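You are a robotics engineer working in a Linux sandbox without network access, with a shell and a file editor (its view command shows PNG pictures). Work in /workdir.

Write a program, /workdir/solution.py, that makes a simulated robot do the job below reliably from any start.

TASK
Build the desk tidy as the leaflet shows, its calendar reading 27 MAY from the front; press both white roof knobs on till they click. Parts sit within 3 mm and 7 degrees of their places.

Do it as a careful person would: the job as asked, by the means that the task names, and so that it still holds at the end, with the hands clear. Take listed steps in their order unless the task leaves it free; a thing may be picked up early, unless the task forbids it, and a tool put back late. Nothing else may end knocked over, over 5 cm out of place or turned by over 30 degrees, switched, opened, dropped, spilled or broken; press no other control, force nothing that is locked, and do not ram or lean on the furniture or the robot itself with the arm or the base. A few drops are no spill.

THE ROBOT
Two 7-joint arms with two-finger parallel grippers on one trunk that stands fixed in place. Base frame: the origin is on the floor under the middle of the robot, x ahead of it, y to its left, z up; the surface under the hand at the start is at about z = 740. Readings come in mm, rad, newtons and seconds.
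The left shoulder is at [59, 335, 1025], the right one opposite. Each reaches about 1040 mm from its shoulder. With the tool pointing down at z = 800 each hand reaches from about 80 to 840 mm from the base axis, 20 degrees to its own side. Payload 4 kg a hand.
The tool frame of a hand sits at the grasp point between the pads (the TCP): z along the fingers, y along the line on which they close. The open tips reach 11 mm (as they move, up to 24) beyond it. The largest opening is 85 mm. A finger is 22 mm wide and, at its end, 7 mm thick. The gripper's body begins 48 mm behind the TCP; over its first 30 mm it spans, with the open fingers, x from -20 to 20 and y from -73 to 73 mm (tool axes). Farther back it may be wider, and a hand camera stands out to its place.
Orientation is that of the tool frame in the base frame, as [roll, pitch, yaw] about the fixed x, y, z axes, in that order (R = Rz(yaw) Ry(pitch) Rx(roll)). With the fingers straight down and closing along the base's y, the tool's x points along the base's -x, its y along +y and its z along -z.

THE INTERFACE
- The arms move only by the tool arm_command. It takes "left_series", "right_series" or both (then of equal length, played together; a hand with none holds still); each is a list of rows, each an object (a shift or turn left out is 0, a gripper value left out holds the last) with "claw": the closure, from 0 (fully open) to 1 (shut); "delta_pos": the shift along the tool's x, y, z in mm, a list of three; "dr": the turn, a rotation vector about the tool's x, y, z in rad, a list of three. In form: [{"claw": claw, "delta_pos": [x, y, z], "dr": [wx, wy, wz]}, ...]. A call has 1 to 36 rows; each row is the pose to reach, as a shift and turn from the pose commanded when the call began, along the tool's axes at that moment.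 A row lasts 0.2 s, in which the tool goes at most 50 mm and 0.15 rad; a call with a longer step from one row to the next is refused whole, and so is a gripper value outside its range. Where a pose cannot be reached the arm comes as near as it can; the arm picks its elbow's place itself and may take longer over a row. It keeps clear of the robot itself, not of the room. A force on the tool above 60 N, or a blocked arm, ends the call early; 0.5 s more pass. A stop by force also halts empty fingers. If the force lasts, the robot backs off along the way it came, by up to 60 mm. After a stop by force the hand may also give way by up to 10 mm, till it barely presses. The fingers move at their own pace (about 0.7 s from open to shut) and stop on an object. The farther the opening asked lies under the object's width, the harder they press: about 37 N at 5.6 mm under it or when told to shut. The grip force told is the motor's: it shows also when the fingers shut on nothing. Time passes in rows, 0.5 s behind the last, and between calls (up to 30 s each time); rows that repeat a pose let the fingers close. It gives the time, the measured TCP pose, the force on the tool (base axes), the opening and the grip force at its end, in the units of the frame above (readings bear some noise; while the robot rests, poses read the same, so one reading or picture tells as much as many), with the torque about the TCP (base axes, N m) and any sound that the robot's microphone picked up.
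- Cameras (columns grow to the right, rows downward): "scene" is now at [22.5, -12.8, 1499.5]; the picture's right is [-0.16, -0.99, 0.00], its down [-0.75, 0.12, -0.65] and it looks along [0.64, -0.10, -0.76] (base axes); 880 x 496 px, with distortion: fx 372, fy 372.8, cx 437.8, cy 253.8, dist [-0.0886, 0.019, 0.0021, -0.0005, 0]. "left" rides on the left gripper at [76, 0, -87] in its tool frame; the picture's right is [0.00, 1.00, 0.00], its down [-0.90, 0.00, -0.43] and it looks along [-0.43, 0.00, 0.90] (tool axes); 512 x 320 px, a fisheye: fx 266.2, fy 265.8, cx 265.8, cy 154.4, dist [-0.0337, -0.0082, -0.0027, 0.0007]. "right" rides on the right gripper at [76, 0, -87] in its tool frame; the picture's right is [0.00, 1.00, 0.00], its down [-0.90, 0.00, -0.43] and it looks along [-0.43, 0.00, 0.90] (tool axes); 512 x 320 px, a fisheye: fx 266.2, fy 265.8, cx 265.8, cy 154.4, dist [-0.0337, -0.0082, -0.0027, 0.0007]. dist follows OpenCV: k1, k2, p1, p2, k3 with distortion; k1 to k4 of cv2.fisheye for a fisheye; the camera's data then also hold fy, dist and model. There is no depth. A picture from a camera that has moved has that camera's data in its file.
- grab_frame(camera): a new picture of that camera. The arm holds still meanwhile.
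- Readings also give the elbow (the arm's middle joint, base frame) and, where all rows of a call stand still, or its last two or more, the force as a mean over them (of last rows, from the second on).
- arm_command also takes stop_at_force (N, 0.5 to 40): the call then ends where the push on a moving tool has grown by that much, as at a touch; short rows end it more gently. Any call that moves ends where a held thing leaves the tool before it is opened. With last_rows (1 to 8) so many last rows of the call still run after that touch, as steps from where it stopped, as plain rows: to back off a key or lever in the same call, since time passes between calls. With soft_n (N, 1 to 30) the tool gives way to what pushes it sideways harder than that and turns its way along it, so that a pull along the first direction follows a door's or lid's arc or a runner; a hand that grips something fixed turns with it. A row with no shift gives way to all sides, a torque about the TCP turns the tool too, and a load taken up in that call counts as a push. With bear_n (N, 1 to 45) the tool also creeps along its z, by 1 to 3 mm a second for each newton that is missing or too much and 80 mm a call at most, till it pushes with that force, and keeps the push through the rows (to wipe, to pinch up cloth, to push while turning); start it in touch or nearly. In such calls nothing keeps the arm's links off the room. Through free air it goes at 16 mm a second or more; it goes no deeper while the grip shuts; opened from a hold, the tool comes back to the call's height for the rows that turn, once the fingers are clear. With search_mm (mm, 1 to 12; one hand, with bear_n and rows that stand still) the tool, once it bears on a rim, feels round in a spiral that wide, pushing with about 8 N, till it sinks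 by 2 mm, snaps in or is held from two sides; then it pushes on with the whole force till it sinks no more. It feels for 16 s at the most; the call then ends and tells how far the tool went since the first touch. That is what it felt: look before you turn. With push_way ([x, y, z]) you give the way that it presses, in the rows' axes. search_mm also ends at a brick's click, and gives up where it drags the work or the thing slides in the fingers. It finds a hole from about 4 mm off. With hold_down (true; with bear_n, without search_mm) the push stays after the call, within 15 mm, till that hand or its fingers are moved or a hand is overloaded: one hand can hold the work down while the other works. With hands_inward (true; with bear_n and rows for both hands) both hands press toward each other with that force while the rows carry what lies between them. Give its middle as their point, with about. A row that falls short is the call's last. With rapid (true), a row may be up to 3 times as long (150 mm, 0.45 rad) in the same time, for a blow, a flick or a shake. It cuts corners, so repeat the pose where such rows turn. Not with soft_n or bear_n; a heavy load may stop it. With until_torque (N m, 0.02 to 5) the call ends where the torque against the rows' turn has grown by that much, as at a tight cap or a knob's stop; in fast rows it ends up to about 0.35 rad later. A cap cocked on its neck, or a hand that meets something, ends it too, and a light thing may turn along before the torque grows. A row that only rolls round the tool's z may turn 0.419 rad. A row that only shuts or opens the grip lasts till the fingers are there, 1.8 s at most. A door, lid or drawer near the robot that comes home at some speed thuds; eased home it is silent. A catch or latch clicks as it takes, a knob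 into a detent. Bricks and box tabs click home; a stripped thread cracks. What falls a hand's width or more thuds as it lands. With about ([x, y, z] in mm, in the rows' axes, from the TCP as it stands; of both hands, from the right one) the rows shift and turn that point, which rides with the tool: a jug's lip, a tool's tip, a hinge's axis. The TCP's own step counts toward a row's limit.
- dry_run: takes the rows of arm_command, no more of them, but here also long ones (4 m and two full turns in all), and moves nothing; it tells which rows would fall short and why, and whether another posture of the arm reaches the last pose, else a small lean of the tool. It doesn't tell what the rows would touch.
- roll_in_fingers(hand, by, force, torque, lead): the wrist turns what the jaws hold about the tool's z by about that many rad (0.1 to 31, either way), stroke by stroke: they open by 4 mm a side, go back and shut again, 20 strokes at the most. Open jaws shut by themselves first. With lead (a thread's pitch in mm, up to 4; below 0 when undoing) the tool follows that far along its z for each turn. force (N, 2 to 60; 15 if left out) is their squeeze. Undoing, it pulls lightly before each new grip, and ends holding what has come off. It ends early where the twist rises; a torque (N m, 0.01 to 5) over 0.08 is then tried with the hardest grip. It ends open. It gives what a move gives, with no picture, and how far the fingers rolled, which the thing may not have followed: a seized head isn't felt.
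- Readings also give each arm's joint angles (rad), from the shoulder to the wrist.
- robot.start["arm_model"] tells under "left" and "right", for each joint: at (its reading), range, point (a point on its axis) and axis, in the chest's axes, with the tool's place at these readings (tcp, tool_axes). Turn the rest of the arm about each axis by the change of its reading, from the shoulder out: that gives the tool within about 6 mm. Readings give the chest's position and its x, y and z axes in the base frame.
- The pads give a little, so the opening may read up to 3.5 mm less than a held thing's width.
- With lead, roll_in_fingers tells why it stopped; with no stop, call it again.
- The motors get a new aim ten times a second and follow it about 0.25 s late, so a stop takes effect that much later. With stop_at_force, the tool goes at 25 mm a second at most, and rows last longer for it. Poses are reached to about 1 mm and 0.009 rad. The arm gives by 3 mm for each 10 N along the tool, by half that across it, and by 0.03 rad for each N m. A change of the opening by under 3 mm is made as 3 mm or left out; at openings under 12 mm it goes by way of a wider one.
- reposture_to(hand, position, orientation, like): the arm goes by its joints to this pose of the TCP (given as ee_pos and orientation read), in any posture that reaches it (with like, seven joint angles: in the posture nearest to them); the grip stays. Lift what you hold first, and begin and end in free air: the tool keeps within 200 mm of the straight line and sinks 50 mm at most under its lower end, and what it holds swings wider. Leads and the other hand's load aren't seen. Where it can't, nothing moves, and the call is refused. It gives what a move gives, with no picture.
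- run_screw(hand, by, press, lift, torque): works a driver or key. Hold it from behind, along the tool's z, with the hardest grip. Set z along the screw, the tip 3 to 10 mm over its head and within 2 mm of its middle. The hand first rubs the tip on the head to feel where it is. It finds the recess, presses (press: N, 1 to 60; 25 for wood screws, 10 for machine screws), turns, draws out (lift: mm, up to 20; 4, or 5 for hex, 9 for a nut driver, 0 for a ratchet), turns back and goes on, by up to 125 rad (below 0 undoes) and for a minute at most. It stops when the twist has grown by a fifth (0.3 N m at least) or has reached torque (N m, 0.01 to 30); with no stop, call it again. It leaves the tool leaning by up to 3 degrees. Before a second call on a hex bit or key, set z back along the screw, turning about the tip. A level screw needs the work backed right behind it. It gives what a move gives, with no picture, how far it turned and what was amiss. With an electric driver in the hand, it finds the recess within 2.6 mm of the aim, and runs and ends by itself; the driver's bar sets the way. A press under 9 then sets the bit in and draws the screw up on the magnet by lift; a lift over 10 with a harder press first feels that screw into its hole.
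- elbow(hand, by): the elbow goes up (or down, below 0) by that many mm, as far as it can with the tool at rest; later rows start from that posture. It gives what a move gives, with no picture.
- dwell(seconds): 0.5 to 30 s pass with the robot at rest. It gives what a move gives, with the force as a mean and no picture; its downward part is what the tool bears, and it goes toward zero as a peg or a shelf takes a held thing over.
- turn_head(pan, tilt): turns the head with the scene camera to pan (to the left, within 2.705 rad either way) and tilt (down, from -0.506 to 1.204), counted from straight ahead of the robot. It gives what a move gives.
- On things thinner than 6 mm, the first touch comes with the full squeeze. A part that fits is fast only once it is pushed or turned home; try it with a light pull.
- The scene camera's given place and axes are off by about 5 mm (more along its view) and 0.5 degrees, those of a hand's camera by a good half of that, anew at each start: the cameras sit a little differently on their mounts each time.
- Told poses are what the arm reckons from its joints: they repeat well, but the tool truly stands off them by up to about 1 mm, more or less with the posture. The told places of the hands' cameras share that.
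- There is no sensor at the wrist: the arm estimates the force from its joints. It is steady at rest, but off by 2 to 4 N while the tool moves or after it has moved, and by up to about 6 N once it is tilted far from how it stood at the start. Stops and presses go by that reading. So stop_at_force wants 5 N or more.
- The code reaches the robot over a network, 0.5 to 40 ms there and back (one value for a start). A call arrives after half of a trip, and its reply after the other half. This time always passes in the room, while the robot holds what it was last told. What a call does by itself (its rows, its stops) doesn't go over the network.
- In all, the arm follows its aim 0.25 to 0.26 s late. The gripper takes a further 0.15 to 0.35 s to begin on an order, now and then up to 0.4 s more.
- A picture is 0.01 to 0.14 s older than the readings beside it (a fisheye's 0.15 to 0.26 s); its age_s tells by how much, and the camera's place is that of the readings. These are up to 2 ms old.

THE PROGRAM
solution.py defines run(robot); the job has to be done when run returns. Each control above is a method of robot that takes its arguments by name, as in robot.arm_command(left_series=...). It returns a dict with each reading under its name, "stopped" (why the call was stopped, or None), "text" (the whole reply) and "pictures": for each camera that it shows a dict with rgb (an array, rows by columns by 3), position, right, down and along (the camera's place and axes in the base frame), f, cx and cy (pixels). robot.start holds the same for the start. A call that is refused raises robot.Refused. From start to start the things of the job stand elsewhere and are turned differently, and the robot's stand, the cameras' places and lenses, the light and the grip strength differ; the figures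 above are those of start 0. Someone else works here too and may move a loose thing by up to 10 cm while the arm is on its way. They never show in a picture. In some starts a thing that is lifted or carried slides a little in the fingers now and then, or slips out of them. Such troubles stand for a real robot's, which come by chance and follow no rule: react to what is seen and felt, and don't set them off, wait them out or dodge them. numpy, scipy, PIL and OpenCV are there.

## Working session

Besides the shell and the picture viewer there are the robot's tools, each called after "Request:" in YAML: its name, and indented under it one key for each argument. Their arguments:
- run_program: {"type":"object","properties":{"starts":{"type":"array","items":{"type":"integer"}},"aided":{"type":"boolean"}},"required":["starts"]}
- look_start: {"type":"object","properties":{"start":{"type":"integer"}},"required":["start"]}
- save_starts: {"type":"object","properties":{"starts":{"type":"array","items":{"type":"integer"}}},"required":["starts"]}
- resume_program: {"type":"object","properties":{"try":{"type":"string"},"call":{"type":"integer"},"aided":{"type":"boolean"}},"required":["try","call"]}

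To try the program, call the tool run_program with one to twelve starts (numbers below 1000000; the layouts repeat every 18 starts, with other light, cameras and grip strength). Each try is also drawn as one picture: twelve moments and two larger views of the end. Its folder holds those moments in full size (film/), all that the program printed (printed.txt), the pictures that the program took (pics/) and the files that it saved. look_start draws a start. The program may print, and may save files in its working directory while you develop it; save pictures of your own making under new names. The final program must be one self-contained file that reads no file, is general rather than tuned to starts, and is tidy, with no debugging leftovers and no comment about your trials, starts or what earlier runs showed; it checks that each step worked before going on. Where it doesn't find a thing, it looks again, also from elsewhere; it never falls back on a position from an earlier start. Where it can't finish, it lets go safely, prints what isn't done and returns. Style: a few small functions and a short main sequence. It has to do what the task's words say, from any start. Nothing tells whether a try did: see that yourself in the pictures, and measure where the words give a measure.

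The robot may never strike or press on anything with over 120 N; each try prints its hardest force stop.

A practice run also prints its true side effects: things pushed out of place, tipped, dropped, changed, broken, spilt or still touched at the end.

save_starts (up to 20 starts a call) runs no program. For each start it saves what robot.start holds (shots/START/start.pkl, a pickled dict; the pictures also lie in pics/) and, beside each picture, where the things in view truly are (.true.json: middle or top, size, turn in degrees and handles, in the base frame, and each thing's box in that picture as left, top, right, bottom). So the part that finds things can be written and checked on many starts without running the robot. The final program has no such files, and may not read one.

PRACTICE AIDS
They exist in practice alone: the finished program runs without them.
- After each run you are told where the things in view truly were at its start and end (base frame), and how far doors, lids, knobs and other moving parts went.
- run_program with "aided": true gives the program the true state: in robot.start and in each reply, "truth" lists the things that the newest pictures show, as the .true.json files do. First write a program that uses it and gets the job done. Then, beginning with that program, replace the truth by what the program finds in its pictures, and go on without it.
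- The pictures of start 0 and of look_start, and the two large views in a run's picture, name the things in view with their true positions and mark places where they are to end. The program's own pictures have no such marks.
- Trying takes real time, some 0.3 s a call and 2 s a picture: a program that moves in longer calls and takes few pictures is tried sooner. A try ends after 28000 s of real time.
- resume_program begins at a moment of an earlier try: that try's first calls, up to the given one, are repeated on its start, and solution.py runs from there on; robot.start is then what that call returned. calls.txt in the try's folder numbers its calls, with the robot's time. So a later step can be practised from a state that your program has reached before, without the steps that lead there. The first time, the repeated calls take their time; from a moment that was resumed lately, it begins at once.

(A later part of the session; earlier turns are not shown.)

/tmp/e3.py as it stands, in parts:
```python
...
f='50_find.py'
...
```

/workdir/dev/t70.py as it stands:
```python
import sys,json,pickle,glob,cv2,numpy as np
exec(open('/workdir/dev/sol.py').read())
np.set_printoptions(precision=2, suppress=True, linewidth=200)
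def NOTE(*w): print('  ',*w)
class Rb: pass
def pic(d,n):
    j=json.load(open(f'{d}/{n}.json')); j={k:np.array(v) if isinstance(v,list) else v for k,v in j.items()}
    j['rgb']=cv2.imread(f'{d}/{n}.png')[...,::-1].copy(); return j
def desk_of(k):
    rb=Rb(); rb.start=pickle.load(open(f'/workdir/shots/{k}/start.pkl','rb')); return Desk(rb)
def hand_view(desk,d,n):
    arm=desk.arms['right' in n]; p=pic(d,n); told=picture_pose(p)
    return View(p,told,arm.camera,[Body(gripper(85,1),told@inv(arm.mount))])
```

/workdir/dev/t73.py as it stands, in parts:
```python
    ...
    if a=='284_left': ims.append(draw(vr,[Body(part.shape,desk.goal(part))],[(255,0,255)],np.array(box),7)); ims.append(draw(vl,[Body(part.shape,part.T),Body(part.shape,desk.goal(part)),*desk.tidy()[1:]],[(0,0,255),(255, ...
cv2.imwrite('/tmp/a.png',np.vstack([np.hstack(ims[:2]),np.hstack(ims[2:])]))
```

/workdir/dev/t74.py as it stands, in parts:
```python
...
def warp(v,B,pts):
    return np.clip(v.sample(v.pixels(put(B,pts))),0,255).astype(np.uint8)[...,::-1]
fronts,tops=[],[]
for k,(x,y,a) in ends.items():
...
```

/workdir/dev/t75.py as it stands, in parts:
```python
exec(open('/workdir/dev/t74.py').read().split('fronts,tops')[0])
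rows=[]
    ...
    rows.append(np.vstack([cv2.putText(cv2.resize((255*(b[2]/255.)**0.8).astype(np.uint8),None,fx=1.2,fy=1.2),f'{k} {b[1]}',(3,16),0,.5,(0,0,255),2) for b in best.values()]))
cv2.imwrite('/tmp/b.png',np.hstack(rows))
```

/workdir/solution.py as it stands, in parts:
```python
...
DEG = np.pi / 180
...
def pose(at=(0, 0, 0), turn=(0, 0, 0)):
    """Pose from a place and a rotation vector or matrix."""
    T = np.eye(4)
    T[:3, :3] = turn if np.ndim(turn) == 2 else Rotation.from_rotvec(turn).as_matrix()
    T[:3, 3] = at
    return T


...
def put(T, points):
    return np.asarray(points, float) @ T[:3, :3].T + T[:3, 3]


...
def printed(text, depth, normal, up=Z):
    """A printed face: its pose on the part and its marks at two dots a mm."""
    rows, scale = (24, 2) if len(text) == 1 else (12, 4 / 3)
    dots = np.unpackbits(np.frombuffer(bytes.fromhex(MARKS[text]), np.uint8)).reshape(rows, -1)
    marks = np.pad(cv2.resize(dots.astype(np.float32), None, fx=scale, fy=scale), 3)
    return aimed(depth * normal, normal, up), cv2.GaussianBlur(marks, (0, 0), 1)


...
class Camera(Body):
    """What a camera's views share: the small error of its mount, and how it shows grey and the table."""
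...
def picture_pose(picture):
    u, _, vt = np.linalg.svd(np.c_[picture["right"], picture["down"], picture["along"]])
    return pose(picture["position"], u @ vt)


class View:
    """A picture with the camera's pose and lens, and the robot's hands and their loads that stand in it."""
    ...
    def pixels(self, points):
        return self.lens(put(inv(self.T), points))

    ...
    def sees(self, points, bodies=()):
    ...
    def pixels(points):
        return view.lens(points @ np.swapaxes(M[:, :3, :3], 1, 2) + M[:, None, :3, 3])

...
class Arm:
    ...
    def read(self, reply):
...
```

Request:
run_program:
  starts: [632,633,634,635,636,637,638,642,645,646]

```text
start 632: the program ran to its end; ended at 1465 s after 896 calls; force stops 0; side effects: none; picture: runs/042_start632/film.png
truly, at the start (base frame, mm): desk tidy base middle [695.0, -43.0, 746.0], turned -89.0 degrees; tidy back wall middle [790.0, 13.0, 783.0], turned -91.0 degrees; tall inner wall middle [683.0, 283.0, 798.0], turned -93.0 degrees; tall inner wall middle [677.0, 157.0, 798.0], turned -93.0 degrees; end wall middle [687.0, 374.0, 783.0], turned -93.0 degrees; end wall middle [681.0, 242.0, 783.0], turned -93.0 degrees; front panel middle [593.0, 347.0, 779.0], turned 87.0 degrees; front panel middle [589.0, 247.0, 779.0], turned -93.0 degrees; pen divider middle [679.0, 198.0, 779.0], turned -93.0 degrees; pen divider middle [685.0, 330.0, 779.0], turned -93.0 degrees; little drawer middle [514.0, -97.0, 752.0], turned -12.0 degrees; calendar shelf middle [475.0, -279.0, 757.0], turned 91.0 degrees; green month bar middle [817.0, -557.0, 746.0], turned 126.0 degrees; blue month bar middle [458.0, 51.0, 746.0], turned -124.0 degrees; white month bar middle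 [518.0, -518.0, 746.0], turned -154.0 degrees; pink date cube middle [667.0, -332.0, 764.0], turned -174.0 degrees
truly, at the end (base frame, mm): desk tidy base middle [625.0, -30.0, 746.0], turned -89.0 degrees; tidy back wall middle [649.0, -30.0, 784.0], turned -89.0 degrees; tall inner wall middle [623.0, 7.0, 799.0], turned -90.0 degrees; tall inner wall middle [625.0, -68.0, 799.0], turned -90.0 degrees; end wall middle [623.0, 78.0, 784.0], turned -90.0 degrees; end wall middle [625.0, -139.0, 784.0], turned -89.0 degrees; front panel middle [598.0, 50.0, 788.0], turned 90.0 degrees; front panel middle [600.0, -111.0, 788.0], turned -90.0 degrees; pen divider middle [625.0, -105.0, 788.0], turned -89.0 degrees; pen divider middle [623.0, 44.0, 788.0], turned -90.0 degrees; little drawer middle [610.0, -30.0, 765.0], turned -90.0 degrees; calendar shelf middle [616.0, -31.0, 796.0], turned -89.0 degrees; white month bar middle [595.0, -30.0, 791.0], turned -89.0 degrees; pink date cube middle [605.0, -12.0, 815.0], turned -90.0 degrees; cream date cube middle [607.0, -49.0, 815.0], turned -90.0 degrees; tidy roof middle [616.0, -31.0, 840.0], turned -89.0 degrees
roof: there is no way to grip it as it lies

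start 633: the program ran to its end; ended at 2252 s after 1126 calls; force stops 0; side effects: none; picture: runs/042_start633/film.png
truly, at the start (base frame, mm): desk tidy base middle [602.0, 74.0, 746.0], turned -90.0 degrees; tidy back wall middle [716.0, 80.0, 783.0], turned -95.0 degrees; tall inner wall middle [567.0, 413.0, 798.0], turned -81.0 degrees; tall inner wall middle [587.0, 289.0, 798.0], turned -81.0 degrees; end wall middle [552.0, 503.0, 783.0], turned -81.0 degrees; end wall middle [573.0, 373.0, 783.0], turned -81.0 degrees; front panel middle [466.0, 457.0, 779.0], turned 99.0 degrees; front panel middle [482.0, 359.0, 779.0], turned -81.0 degrees; pen divider middle [581.0, 329.0, 779.0], turned -81.0 degrees; pen divider middle [559.0, 459.0, 779.0], turned -81.0 degrees; little drawer middle [672.0, -153.0, 758.0], turned 175.0 degrees; calendar shelf middle [412.0, -374.0, 757.0], turned 108.0 degrees; green month bar middle [557.0, -418.0, 746.0], turned -64.0 degrees; blue month bar middle [429.0, 63.0, 746.0], turned -2.0 degrees; white month bar middle [328.0, -173.0, 746.0], turned 72.0 degrees; pink date cube middle [622.0, -324.0, 764.0], turned 151.0 degrees
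truly, at the end (base frame, mm): desk tidy base middle [530.0, 74.0, 746.0], turned -90.0 degrees; tidy back wall middle [554.0, 74.0, 784.0], turned -90.0 degrees; tall inner wall middle [529.0, 112.0, 799.0], turned -90.0 degrees; tall inner wall middle [530.0, 36.0, 799.0], turned -89.0 degrees; end wall middle [528.0, 183.0, 784.0], turned -90.0 degrees; end wall middle [530.0, -34.0, 784.0], turned -89.0 degrees; front panel middle [504.0, 155.0, 788.0], turned 90.0 degrees; front panel middle [505.0, -7.0, 788.0], turned -90.0 degrees; pen divider middle [530.0, 0.0, 788.0], turned -90.0 degrees; pen divider middle [529.0, 149.0, 788.0], turned -90.0 degrees; little drawer middle [515.0, 74.0, 765.0], turned -90.0 degrees; calendar shelf middle [522.0, 74.0, 796.0], turned -90.0 degrees; green month bar middle [524.0, 74.0, 791.0], turned 91.0 degrees; blue month bar middle [512.0, 74.0, 791.0], turned -89.0 degrees; white month bar middle [500.0, 74.0, 791.0], turned -89.0 degrees; pink date cube middle [510.0, 93.0, 815.0], turned -89.0 degrees
cream cube: it slipped out of the fingers
Stopped: the cream cube is not to be found
Not done: cream cube, roof, left knob, right knob, flower

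start 634: the program ran to its end; ended at 1980 s after 1167 calls; force stops 0; side effects: none; picture: runs/042_start634/film.png
truly, at the start (base frame, mm): desk tidy base middle [624.0, 13.0, 746.0], turned -81.0 degrees; tidy back wall middle [786.0, 60.0, 783.0], turned -78.0 degrees; tall inner wall middle [745.0, 372.0, 798.0], turned -84.0 degrees; tall inner wall middle [759.0, 246.0, 798.0], turned -84.0 degrees; end wall middle [734.0, 462.0, 783.0], turned -84.0 degrees; end wall middle [749.0, 331.0, 783.0], turned -84.0 degrees; front panel middle [646.0, 421.0, 779.0], turned 96.0 degrees; front panel middle [658.0, 321.0, 779.0], turned -84.0 degrees; pen divider middle [754.0, 287.0, 779.0], turned -84.0 degrees; pen divider middle [739.0, 418.0, 779.0], turned -84.0 degrees; little drawer middle [458.0, 14.0, 752.0], turned -85.0 degrees; calendar shelf middle [860.0, -344.0, 761.0], turned 125.0 degrees; green month bar middle [720.0, -215.0, 752.0], turned -112.0 degrees; blue month bar middle [571.0, -247.0, 752.0], turned -152.0 degrees; white month bar middle [689.0, -387.0, 752.0], turned 116.0 degrees; pink date cube middle [777.0, -490.0, 758.0], turned -145.0 degrees
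truly, at the end (base frame, mm): desk tidy base middle [577.0, 25.0, 746.0], turned -91.0 degrees; tidy back wall middle [601.0, 24.0, 784.0], turned -91.0 degrees; tall inner wall middle [577.0, 63.0, 799.0], turned -92.0 degrees; tall inner wall middle [576.0, -13.0, 799.0], turned -92.0 degrees; end wall middle [578.0, 133.0, 784.0], turned -92.0 degrees; end wall middle [574.0, -84.0, 784.0], turned -91.0 degrees; front panel middle [553.0, 106.0, 788.0], turned 89.0 degrees; front panel middle [550.0, -55.0, 788.0], turned -91.0 degrees; pen divider middle [575.0, -50.0, 788.0], turned -91.0 degrees; pen divider middle [578.0, 99.0, 788.0], turned -92.0 degrees; little drawer middle [562.0, 26.0, 765.0], turned -92.0 degrees; calendar shelf middle [568.0, 25.0, 796.0], turned -92.0 degrees; white month bar middle [545.0, 25.0, 791.0], turned -92.0 degrees; pink date cube middle [557.0, 44.0, 815.0], turned -92.0 degrees; cream date cube middle [556.0, 8.0, 815.0], turned -93.0 degrees; tidy roof middle [568.0, 26.0, 840.0], turned 89.0 degrees
blue bar: there is no way to grip it as it lies
blue bar: there is no way to grip it as it lies
blue bar: there is no way to grip it as it lies
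blue bar: there is no way to grip it as it lies
blue bar: there is no way to grip it as it lies
blue bar: there is no way to grip it as it lies
blue bar: there is no way to grip it as it lies
blue bar: there is no way to grip it as it lies
blue bar: there is no way to grip it as it lies
blue bar: there is no way to grip it as it lies
blue bar: there is no way to grip it as it lies
Not done: the blue bar is a little off its place
roof: it slipped out of the fingers

start 635: the program ran to its end; ended at 1588 s after 1018 calls; force stops 0; side effects: none; picture: runs/042_start635/film.png
truly, at the start (base frame, mm): desk tidy base middle [540.0, -95.0, 746.0], turned -130.0 degrees; tidy back wall middle [740.0, -86.0, 783.0], turned -88.0 degrees; tall inner wall middle [695.0, 256.0, 798.0], turned -81.0 degrees; tall inner wall middle [715.0, 131.0, 798.0], turned -81.0 degrees; end wall middle [680.0, 345.0, 783.0], turned -81.0 degrees; end wall middle [701.0, 215.0, 783.0], turned -81.0 degrees; front panel middle [594.0, 300.0, 779.0], turned 99.0 degrees; front panel middle [610.0, 201.0, 779.0], turned -81.0 degrees; pen divider middle [708.0, 172.0, 779.0], turned -81.0 degrees; pen divider middle [687.0, 302.0, 779.0], turned -81.0 degrees; little drawer middle [545.0, -582.0, 752.0], turned -173.0 degrees; calendar shelf middle [667.0, -615.0, 757.0], turned 6.0 degrees; green month bar middle [342.0, -507.0, 746.0], turned -85.0 degrees; blue month bar middle [872.0, -293.0, 746.0], turned 180.0 degrees; white month bar middle [870.0, -524.0, 746.0], turned -17.0 degrees; pink date cube middle [409.0, -395.0, 758.0], turned -95.0 degrees
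truly, at the end (base frame, mm): desk tidy base middle [481.0, 2.0, 746.0], turned -90.0 degrees; tidy back wall middle [505.0, 1.0, 784.0], turned 90.0 degrees; tall inner wall middle [480.0, 39.0, 799.0], turned -90.0 degrees; tall inner wall middle [481.0, -36.0, 799.0], turned -91.0 degrees; end wall middle [480.0, 110.0, 784.0], turned -90.0 degrees; end wall middle [481.0, -107.0, 784.0], turned -90.0 degrees; front panel middle [455.0, 83.0, 788.0], turned 90.0 degrees; front panel middle [456.0, -79.0, 788.0], turned -90.0 degrees; pen divider middle [481.0, -73.0, 788.0], turned -90.0 degrees; pen divider middle [480.0, 76.0, 788.0], turned -90.0 degrees; little drawer middle [467.0, 2.0, 765.0], turned -90.0 degrees; calendar shelf middle [473.0, 2.0, 796.0], turned -90.0 degrees; white month bar middle [451.0, 1.0, 791.0], turned -90.0 degrees; pink date cube middle [461.0, 20.0, 815.0], turned -90.0 degrees; cream date cube middle [463.0, -17.0, 815.0], turned -91.0 degrees; tidy roof middle [472.0, 2.0, 840.0], turned 90.0 degrees

start 636: the program ran to its end; ended at 2451 s after 1288 calls; force stops 0; side effects: none; picture: runs/042_start636/film.png
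truly, at the start (base frame, mm): desk tidy base middle [576.0, -10.0, 746.0], turned -167.0 degrees; tidy back wall middle [822.0, 31.0, 783.0], turned -84.0 degrees; tall inner wall middle [720.0, 350.0, 798.0], turned -120.0 degrees; tall inner wall middle [657.0, 240.0, 798.0], turned -120.0 degrees; end wall middle [765.0, 428.0, 783.0], turned -120.0 degrees; end wall middle [700.0, 314.0, 783.0], turned -120.0 degrees; front panel middle [670.0, 448.0, 779.0], turned 60.0 degrees; front panel middle [620.0, 361.0, 779.0], turned -120.0 degrees; pen divider middle [678.0, 276.0, 779.0], turned -120.0 degrees; pen divider middle [743.0, 390.0, 779.0], turned -120.0 degrees; little drawer middle [953.0, -305.0, 752.0], turned 175.0 degrees; calendar shelf middle [831.0, -474.0, 757.0], turned 97.0 degrees; green month bar middle [487.0, -293.0, 746.0], turned -14.0 degrees; blue month bar middle [742.0, 7.0, 746.0], turned -94.0 degrees; white month bar middle [556.0, -471.0, 746.0], turned 170.0 degrees; pink date cube middle [664.0, -184.0, 764.0], turned 108.0 degrees
truly, at the end (base frame, mm): desk tidy base middle [515.0, -155.0, 746.0], turned -69.0 degrees; tidy back wall middle [479.0, 80.0, 779.0], turned 72.0 degrees; tall inner wall middle [467.0, 124.0, 794.0], turned -108.0 degrees; tall inner wall middle [443.0, 50.0, 794.0], turned -103.0 degrees; end wall middle [488.0, 192.0, 779.0], turned -108.0 degrees; end wall middle [422.0, -17.0, 779.0], turned -103.0 degrees; front panel middle [456.0, 173.0, 783.0], turned 73.0 degrees; front panel middle [406.0, 15.0, 783.0], turned -108.0 degrees; pen divider middle [432.0, 15.0, 783.0], turned -103.0 degrees; pen divider middle [478.0, 159.0, 782.0], turned 72.0 degrees; little drawer middle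 [441.0, 93.0, 752.0], turned -109.0 degrees; calendar shelf middle [448.0, 90.0, 791.0], turned -108.0 degrees; green month bar middle [449.0, 91.0, 786.0], turned 72.0 degrees; blue month bar middle [445.0, 315.0, 746.0], turned -180.0 degrees; white month bar middle [556.0, -471.0, 746.0], turned 170.0 degrees; pink date cube middle [664.0, -184.0, 764.0], turned 108.0 degrees
left end wall: it seems to stop short
left end wall: it slipped out of the fingers
left end wall: the tidy is no longer where it was; trying again
left end wall: the tidy is no longer where it was; trying again
left end wall: the tidy is no longer where it was
left end wall: the tidy is no longer where it was; trying again
drawer: it slipped out of the fingers
drawer: there is no way to grip it as it lies
drawer: there is no way to grip it as it lies
drawer: there is no way to grip it as it lies
drawer: there is no way to grip it as it lies
drawer: there is no way to grip it as it lies
drawer: there is no way to grip it as it lies
drawer: there is no way to grip it as it lies
drawer: there is no way to grip it as it lies
drawer: there is no way to grip it as it lies
drawer: there is no way to grip it as it lies
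Not done: the drawer is a little off its place
blue bar: it slipped out of the fingers
Stopped: the blue bar would not go in its place
Not done: blue bar, white bar, pink cube, cream cube, roof, left knob, right knob, flower

start 637: the program ran to its end; ended at 1487 s after 930 calls; force stops 0; side effects: none; picture: runs/042_start637/film.png
truly, at the start (base frame, mm): desk tidy base middle [479.0, 92.0, 746.0], turned -177.0 degrees; tidy back wall middle [687.0, 47.0, 783.0], turned -93.0 degrees; tall inner wall middle [593.0, 407.0, 798.0], turned -64.0 degrees; tall inner wall middle [648.0, 293.0, 798.0], turned -64.0 degrees; end wall middle [553.0, 488.0, 783.0], turned -64.0 degrees; end wall middle [611.0, 370.0, 783.0], turned -64.0 degrees; front panel middle [484.0, 420.0, 779.0], turned 116.0 degrees; front panel middle [528.0, 330.0, 779.0], turned -64.0 degrees; pen divider middle [630.0, 330.0, 779.0], turned -64.0 degrees; pen divider middle [573.0, 449.0, 779.0], turned -64.0 degrees; little drawer middle [567.0, -213.0, 758.0], turned -82.0 degrees; calendar shelf middle [513.0, -37.0, 757.0], turned -161.0 degrees; green month bar middle [501.0, -469.0, 746.0], turned 113.0 degrees; blue month bar middle [531.0, -137.0, 752.0], turned -1.0 degrees; white month bar middle [725.0, -264.0, 749.0], turned -4.0 degrees; pink date cube middle [416.0, -337.0, 761.0], turned 34.0 degrees
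truly, at the end (base frame, mm): desk tidy base middle [396.0, 57.0, 746.0], turned -98.0 degrees; tidy back wall middle [420.0, 54.0, 784.0], turned -98.0 degrees; tall inner wall middle [401.0, 95.0, 799.0], turned -98.0 degrees; tall inner wall middle [390.0, 20.0, 799.0], turned -99.0 degrees; end wall middle [411.0, 165.0, 784.0], turned -99.0 degrees; end wall middle [380.0, -50.0, 784.0], turned -98.0 degrees; front panel middle [382.0, 141.0, 788.0], turned 82.0 degrees; front panel middle [359.0, -19.0, 788.0], turned -98.0 degrees; pen divider middle [385.0, -16.0, 788.0], turned -98.0 degrees; pen divider middle [406.0, 131.0, 788.0], turned -99.0 degrees; little drawer middle [382.0, 60.0, 765.0], turned -98.0 degrees; calendar shelf middle [388.0, 59.0, 796.0], turned -99.0 degrees; white month bar middle [366.0, 62.0, 791.0], turned -99.0 degrees; pink date cube middle [379.0, 79.0, 815.0], turned -99.0 degrees; cream date cube middle [374.0, 42.0, 815.0], turned -99.0 degrees; tidy roof middle [387.0, 59.0, 840.0], turned -99.0 degrees
drawer: the fingers missed it
green bar: there is no way to grip it as it lies

start 638: the program ran to its end; ended at 1535 s after 921 calls; force stops 0; side effects: none; picture: runs/042_start638/film.png
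truly, at the start (base frame, mm): desk tidy base middle [472.0, 38.0, 746.0], turned -138.0 degrees; tidy back wall middle [728.0, 64.0, 783.0], turned -88.0 degrees; tall inner wall middle [572.0, 399.0, 798.0], turned -107.0 degrees; tall inner wall middle [535.0, 278.0, 798.0], turned -107.0 degrees; end wall middle [598.0, 485.0, 783.0], turned -107.0 degrees; end wall middle [560.0, 359.0, 783.0], turned -107.0 degrees; front panel middle [501.0, 483.0, 779.0], turned 73.0 degrees; front panel middle [472.0, 387.0, 779.0], turned -107.0 degrees; pen divider middle [547.0, 317.0, 779.0], turned -107.0 degrees; pen divider middle [586.0, 443.0, 779.0], turned -107.0 degrees; little drawer middle [627.0, -247.0, 758.0], turned -155.0 degrees; calendar shelf middle [498.0, -447.0, 757.0], turned -11.0 degrees; green month bar middle [745.0, -415.0, 746.0], turned 107.0 degrees; blue month bar middle [446.0, -255.0, 746.0], turned -55.0 degrees; white month bar middle [496.0, -327.0, 749.0], turned -156.0 degrees; pink date cube middle [564.0, -124.0, 764.0], turned 33.0 degrees
truly, at the end (base frame, mm): desk tidy base middle [460.0, 26.0, 746.0], turned -98.0 degrees; tidy back wall middle [484.0, 23.0, 784.0], turned 82.0 degrees; tall inner wall middle [465.0, 63.0, 799.0], turned -99.0 degrees; tall inner wall middle [454.0, -11.0, 799.0], turned -99.0 degrees; end wall middle [475.0, 134.0, 784.0], turned -99.0 degrees; end wall middle [444.0, -81.0, 784.0], turned -98.0 degrees; front panel middle [446.0, 110.0, 788.0], turned 82.0 degrees; front panel middle [423.0, -50.0, 788.0], turned -98.0 degrees; pen divider middle [449.0, -48.0, 788.0], turned -98.0 degrees; pen divider middle [470.0, 100.0, 788.0], turned -99.0 degrees; little drawer middle [445.0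, 28.0, 765.0], turned -99.0 degrees; calendar shelf middle [452.0, 28.0, 796.0], turned -98.0 degrees; white month bar middle [430.0, 31.0, 791.0], turned -98.0 degrees; pink date cube middle [444.0, 48.0, 815.0], turned -98.0 degrees; cream date cube middle [438.0, 11.0, 815.0], turned -99.0 degrees; tidy roof middle [451.0, 28.0, 840.0], turned 82.0 degrees

start 642: the program ran to its end; ended at 1632 s after 992 calls; force stops 0; side effects: none; picture: runs/042_start642/film.png
truly, at the start (base frame, mm): desk tidy base middle [572.0, -19.0, 746.0], turned -30.0 degrees; tidy back wall middle [809.0, 41.0, 783.0], turned -81.0 degrees; tall inner wall middle [684.0, 307.0, 798.0], turned -89.0 degrees; tall inner wall middle [686.0, 181.0, 798.0], turned -89.0 degrees; end wall middle [682.0, 398.0, 783.0], turned -89.0 degrees; end wall middle [685.0, 266.0, 783.0], turned -89.0 degrees; front panel middle [590.0, 365.0, 779.0], turned 91.0 degrees; front panel middle [593.0, 265.0, 779.0], turned -89.0 degrees; pen divider middle [686.0, 222.0, 779.0], turned -89.0 degrees; pen divider middle [683.0, 354.0, 779.0], turned -89.0 degrees; little drawer middle [751.0, -388.0, 758.0], turned -20.0 degrees; calendar shelf middle [560.0, -210.0, 757.0], turned -133.0 degrees; green month bar middle [668.0, -377.0, 752.0], turned -52.0 degrees; blue month bar middle [445.0, -353.0, 746.0], turned -146.0 degrees; white month bar middle [541.0, -392.0, 746.0], turned -121.0 degrees; pink date cube middle [754.0, -573.0, 758.0], turned 32.0 degrees
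truly, at the end (base frame, mm): desk tidy base middle [479.0, 5.0, 746.0], turned -90.0 degrees; tidy back wall middle [503.0, 5.0, 784.0], turned -90.0 degrees; tall inner wall middle [479.0, 43.0, 799.0], turned -90.0 degrees; tall inner wall middle [478.0, -33.0, 799.0], turned -90.0 degrees; end wall middle [479.0, 114.0, 784.0], turned -90.0 degrees; end wall middle [478.0, -103.0, 784.0], turned -90.0 degrees; front panel middle [454.0, 86.0, 788.0], turned 90.0 degrees; front panel middle [453.0, -76.0, 788.0], turned -90.0 degrees; pen divider middle [478.0, -69.0, 788.0], turned -90.0 degrees; pen divider middle [479.0, 79.0, 788.0], turned -90.0 degrees; little drawer middle [465.0, 5.0, 765.0], turned -90.0 degrees; calendar shelf middle [471.0, 5.0, 796.0], turned -90.0 degrees; white month bar middle [449.0, 6.0, 791.0], turned -90.0 degrees; pink date cube middle [460.0, 23.0, 815.0], turned -90.0 degrees; cream date cube middle [460.0, -14.0, 815.0], turned -90.0 degrees; tidy roof middle [469.0, 4.0, 840.0], turned -90.0 degrees
green bar: it slipped out of the fingers
roof: there is no way to grip it as it lies

start 645: the program ran to its end; ended at 1795 s after 1048 calls; force stops 0; side effects: none; picture: runs/042_start645/film.png
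truly, at the start (base frame, mm): desk tidy base middle [565.0, 50.0, 746.0], turned -180.0 degrees; tidy back wall middle [758.0, -19.0, 783.0], turned -82.0 degrees; tall inner wall middle [764.0, 288.0, 798.0], turned -98.0 degrees; tall inner wall middle [746.0, 163.0, 798.0], turned -98.0 degrees; end wall middle [777.0, 378.0, 783.0], turned -98.0 degrees; end wall middle [758.0, 248.0, 783.0], turned -98.0 degrees; front panel middle [682.0, 361.0, 779.0], turned 82.0 degrees; front panel middle [668.0, 262.0, 779.0], turned -98.0 degrees; pen divider middle [752.0, 204.0, 779.0], turned -98.0 degrees; pen divider middle [771.0, 335.0, 779.0], turned -98.0 degrees; little drawer middle [466.0, -162.0, 752.0], turned -173.0 degrees; calendar shelf middle [657.0, -548.0, 757.0], turned 118.0 degrees; green month bar middle [706.0, -182.0, 746.0], turned -7.0 degrees; blue month bar middle [630.0, -128.0, 746.0], turned 64.0 degrees; white month bar middle [698.0, -383.0, 752.0], turned -154.0 degrees; pink date cube middle [842.0, -371.0, 762.0], turned 78.0 degrees
truly, at the end (base frame, mm): desk tidy base middle [482.0, 39.0, 746.0], turned -90.0 degrees; tidy back wall middle [506.0, 39.0, 784.0], turned 90.0 degrees; tall inner wall middle [481.0, 77.0, 799.0], turned -91.0 degrees; tall inner wall middle [481.0, 2.0, 799.0], turned -91.0 degrees; end wall middle [482.0, 148.0, 784.0], turned -91.0 degrees; end wall middle [480.0, -69.0, 784.0], turned -90.0 degrees; front panel middle [457.0, 121.0, 788.0], turned 89.0 degrees; front panel middle [455.0, -41.0, 788.0], turned -90.0 degrees; pen divider middle [480.0, -35.0, 788.0], turned 90.0 degrees; pen divider middle [481.0, 114.0, 788.0], turned 89.0 degrees; little drawer middle [467.0, 40.0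, 765.0], turned -91.0 degrees; calendar shelf middle [473.0, 40.0, 796.0], turned -91.0 degrees; white month bar middle [451.0, 40.0, 791.0], turned -91.0 degrees; pink date cube middle [463.0, 59.0, 815.0], turned -90.0 degrees; cream date cube middle [462.0, 22.0, 815.0], turned -90.0 degrees; tidy roof middle [472.0, 39.0, 840.0], turned 89.0 degrees
green bar: it slipped out of the fingers
cream cube: it slipped out of the fingers
roof: it slipped out of the fingers

start 646: the program ran to its end; ended at 1666 s after 984 calls; force stops 0; side effects: none; picture: runs/042_start646/film.png
truly, at the start (base frame, mm): desk tidy base middle [452.0, 224.0, 746.0], turned 59.0 degrees; tidy back wall middle [792.0, 81.0, 783.0], turned -86.0 degrees; tall inner wall middle [735.0, 416.0, 798.0], turned -76.0 degrees; tall inner wall middle [766.0, 293.0, 798.0], turned -76.0 degrees; end wall middle [712.0, 504.0, 783.0], turned -76.0 degrees; end wall middle [745.0, 376.0, 783.0], turned -76.0 degrees; front panel middle [631.0, 451.0, 779.0], turned 104.0 degrees; front panel middle [656.0, 354.0, 779.0], turned -76.0 degrees; pen divider middle [756.0, 333.0, 779.0], turned -76.0 degrees; pen divider middle [723.0, 461.0, 779.0], turned -76.0 degrees; little drawer middle [678.0, -252.0, 758.0], turned 28.0 degrees; calendar shelf middle [478.0, -206.0, 757.0], turned 10.0 degrees; green month bar middle [598.0, -103.0, 752.0], turned 167.0 degrees; blue month bar middle [592.0, 79.0, 746.0], turned 96.0 degrees; white month bar middle [893.0, -235.0, 746.0], turned 150.0 degrees; pink date cube middle [816.0, -282.0, 764.0], turned 77.0 degrees
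truly, at the end (base frame, mm): desk tidy base middle [477.0, 21.0, 746.0], turned -91.0 degrees; tidy back wall middle [501.0, 20.0, 784.0], turned 89.0 degrees; tall inner wall middle [477.0, 59.0, 799.0], turned -92.0 degrees; tall inner wall middle [475.0, -17.0, 799.0], turned -92.0 degrees; end wall middle [478.0, 130.0, 784.0], turned -92.0 degrees; end wall middle [473.0, -88.0, 784.0], turned -91.0 degrees; front panel middle [453.0, 103.0, 788.0], turned 89.0 degrees; front panel middle [449.0, -59.0, 788.0], turned -91.0 degrees; pen divider middle [474.0, -54.0, 788.0], turned 89.0 degrees; pen divider middle [478.0, 96.0, 788.0], turned -92.0 degrees; little drawer middle [462.0, 22.0, 765.0], turned -92.0 degrees; calendar shelf middle [468.0, 21.0, 796.0], turned -91.0 degrees; white month bar middle [446.0, 22.0, 791.0], turned -91.0 degrees; pink date cube middle [457.0, 41.0, 815.0], turned -92.0 degrees; cream date cube middle [457.0, 3.0, 815.0], turned -92.0 degrees; tidy roof middle [467.0, 21.0, 840.0], turned -92.0 degrees
shelf: it is not as it was
```

```bash
cd /workdir; cmp solution.py dev/solution_042.py && echo same; rm -f /tmp/a.png /tmp/b.png; cat > dev/t77.py <<'E'
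exec(open('/workdir/dev/t74.py').read().split('fronts,tops')[0])
ends={632:(625,-30,-89),634:(577,25,-91),635:(481,2,-90),637:(396,57,-98),638:(460,26,-98),642:(479,5,-90),645:(482,39,-90),646:(477,21,-91)}
tpl_c=np.hstack([np.pad(printed(t,18,Z,Y)[1],((9,9),(17,17))) for t in '06']); tpl_b=printed('JUNE',6,Z,Y)[1]
cols=[]
def names_of(d): return sorted([f.split('/')[-1][:-4] for f in glob.glob(d+'/*.png') if 'scene' not in f],key=lambda n:int(n.split('_')[0]))
for k,(x,y,a) in ends.items():
    d=f'/workdir/runs/042_start{k}/pics'; B=pose([x,y,753],Z*a*DEG); names=names_of(d)
    best={'c':(-1,),'b':(-1,)}
    for n in names[-125:-12]:
        p=pic(d,n)
        if np.linalg.norm(p['position']-B[:3,3])>400: continue
        v=View(p,picture_pose(p),Camera())
        for key,z,tpl in (('c',80,tpl_c),('b',44,tpl_b)):
            yy,xx=np.mgrid[20:-60:-0.5,-55:55:0.5]
            if not v.sees(put(B,np.array([[0,-25,z]])))[0]: continue
            im=warp(v,B,np.dstack([xx,yy,z+0*xx])).copy(); g=np.log(im.astype(np.float32).mean(-1)+4); ink=cv2.morphologyEx(g,cv2.MORPH_BLACKHAT,np.ones((15,15)))
            s=cv2.matchTemplate(ink,tpl.astype(np.float32),cv2.TM_CCOEFF_NORMED).max()
            if s>best[key][0] and ink.max()>0.25: best[key]=(s,n,im)
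    p=pic(d,names[-1]); v=View(p,picture_pose(p),Camera()); u=v.pixels(put(B,np.array([[0,-10,100.]])))[0]
    top=cv2.resize(cv2.getRectSubPix(p['rgb'][...,::-1].copy(),(170,124),tuple(map(float,u))),(220,160))
    ims=[(b[2],b[1]) for b in best.values()]+[(top,names[-1])]
    cols.append(np.vstack([cv2.putText((255*(im/255.)**0.8).astype(np.uint8),f'{k} {n}',(3,16),0,.5,(0,0,255),2) for im,n in ims]))
cv2.imwrite('/tmp/a.png',np.hstack(cols))
ims=[cv2.putText(cv2.imread(sorted(glob.glob(f'/workdir/runs/042_start{k}/film/*.png'))[i]),f'{k} film {i}',(5,25),0,.8,(0,0,255),2) for k,i in ((633,-1),(636,4),(636,6),(636,-1))]
ims=[cv2.resize(i,(880,496)) for i in ims]; cv2.imwrite('/tmp/b.png',np.vstack([np.hstack(ims[:2]),np.hstack(ims[2:])]))
E
timeout 70 python dev/t77.py
```

```text
same
```

View /tmp/a.png

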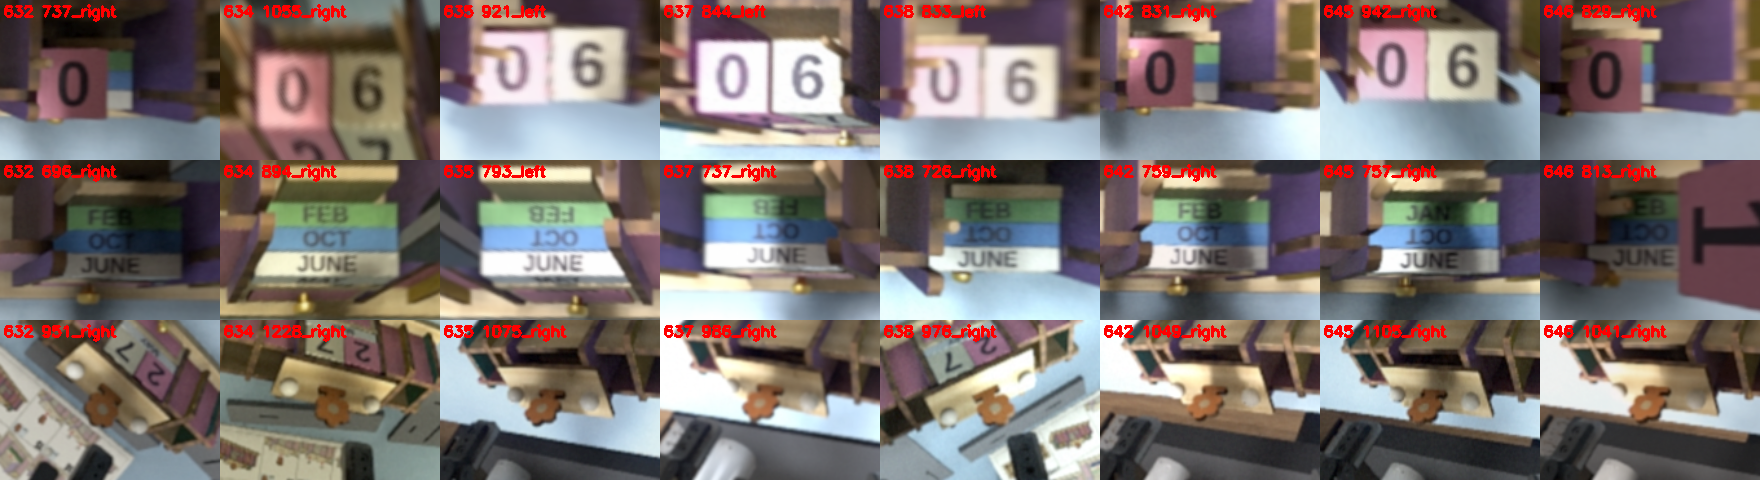

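View /tmp/b.png

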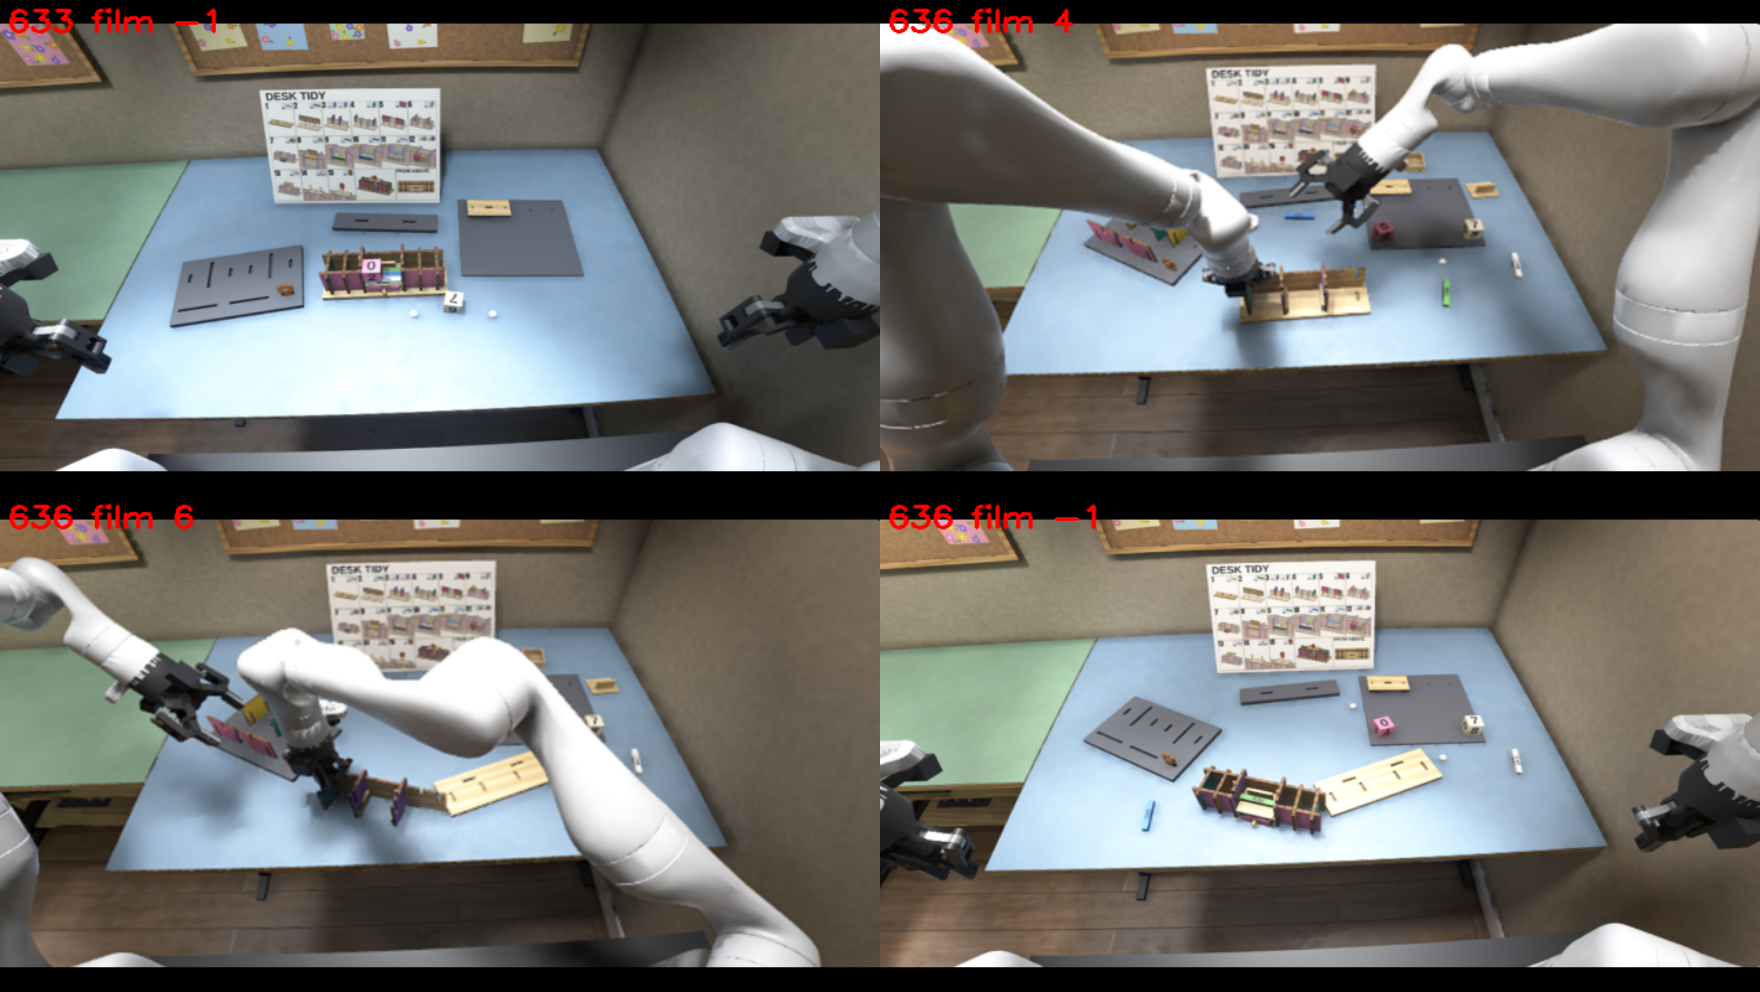

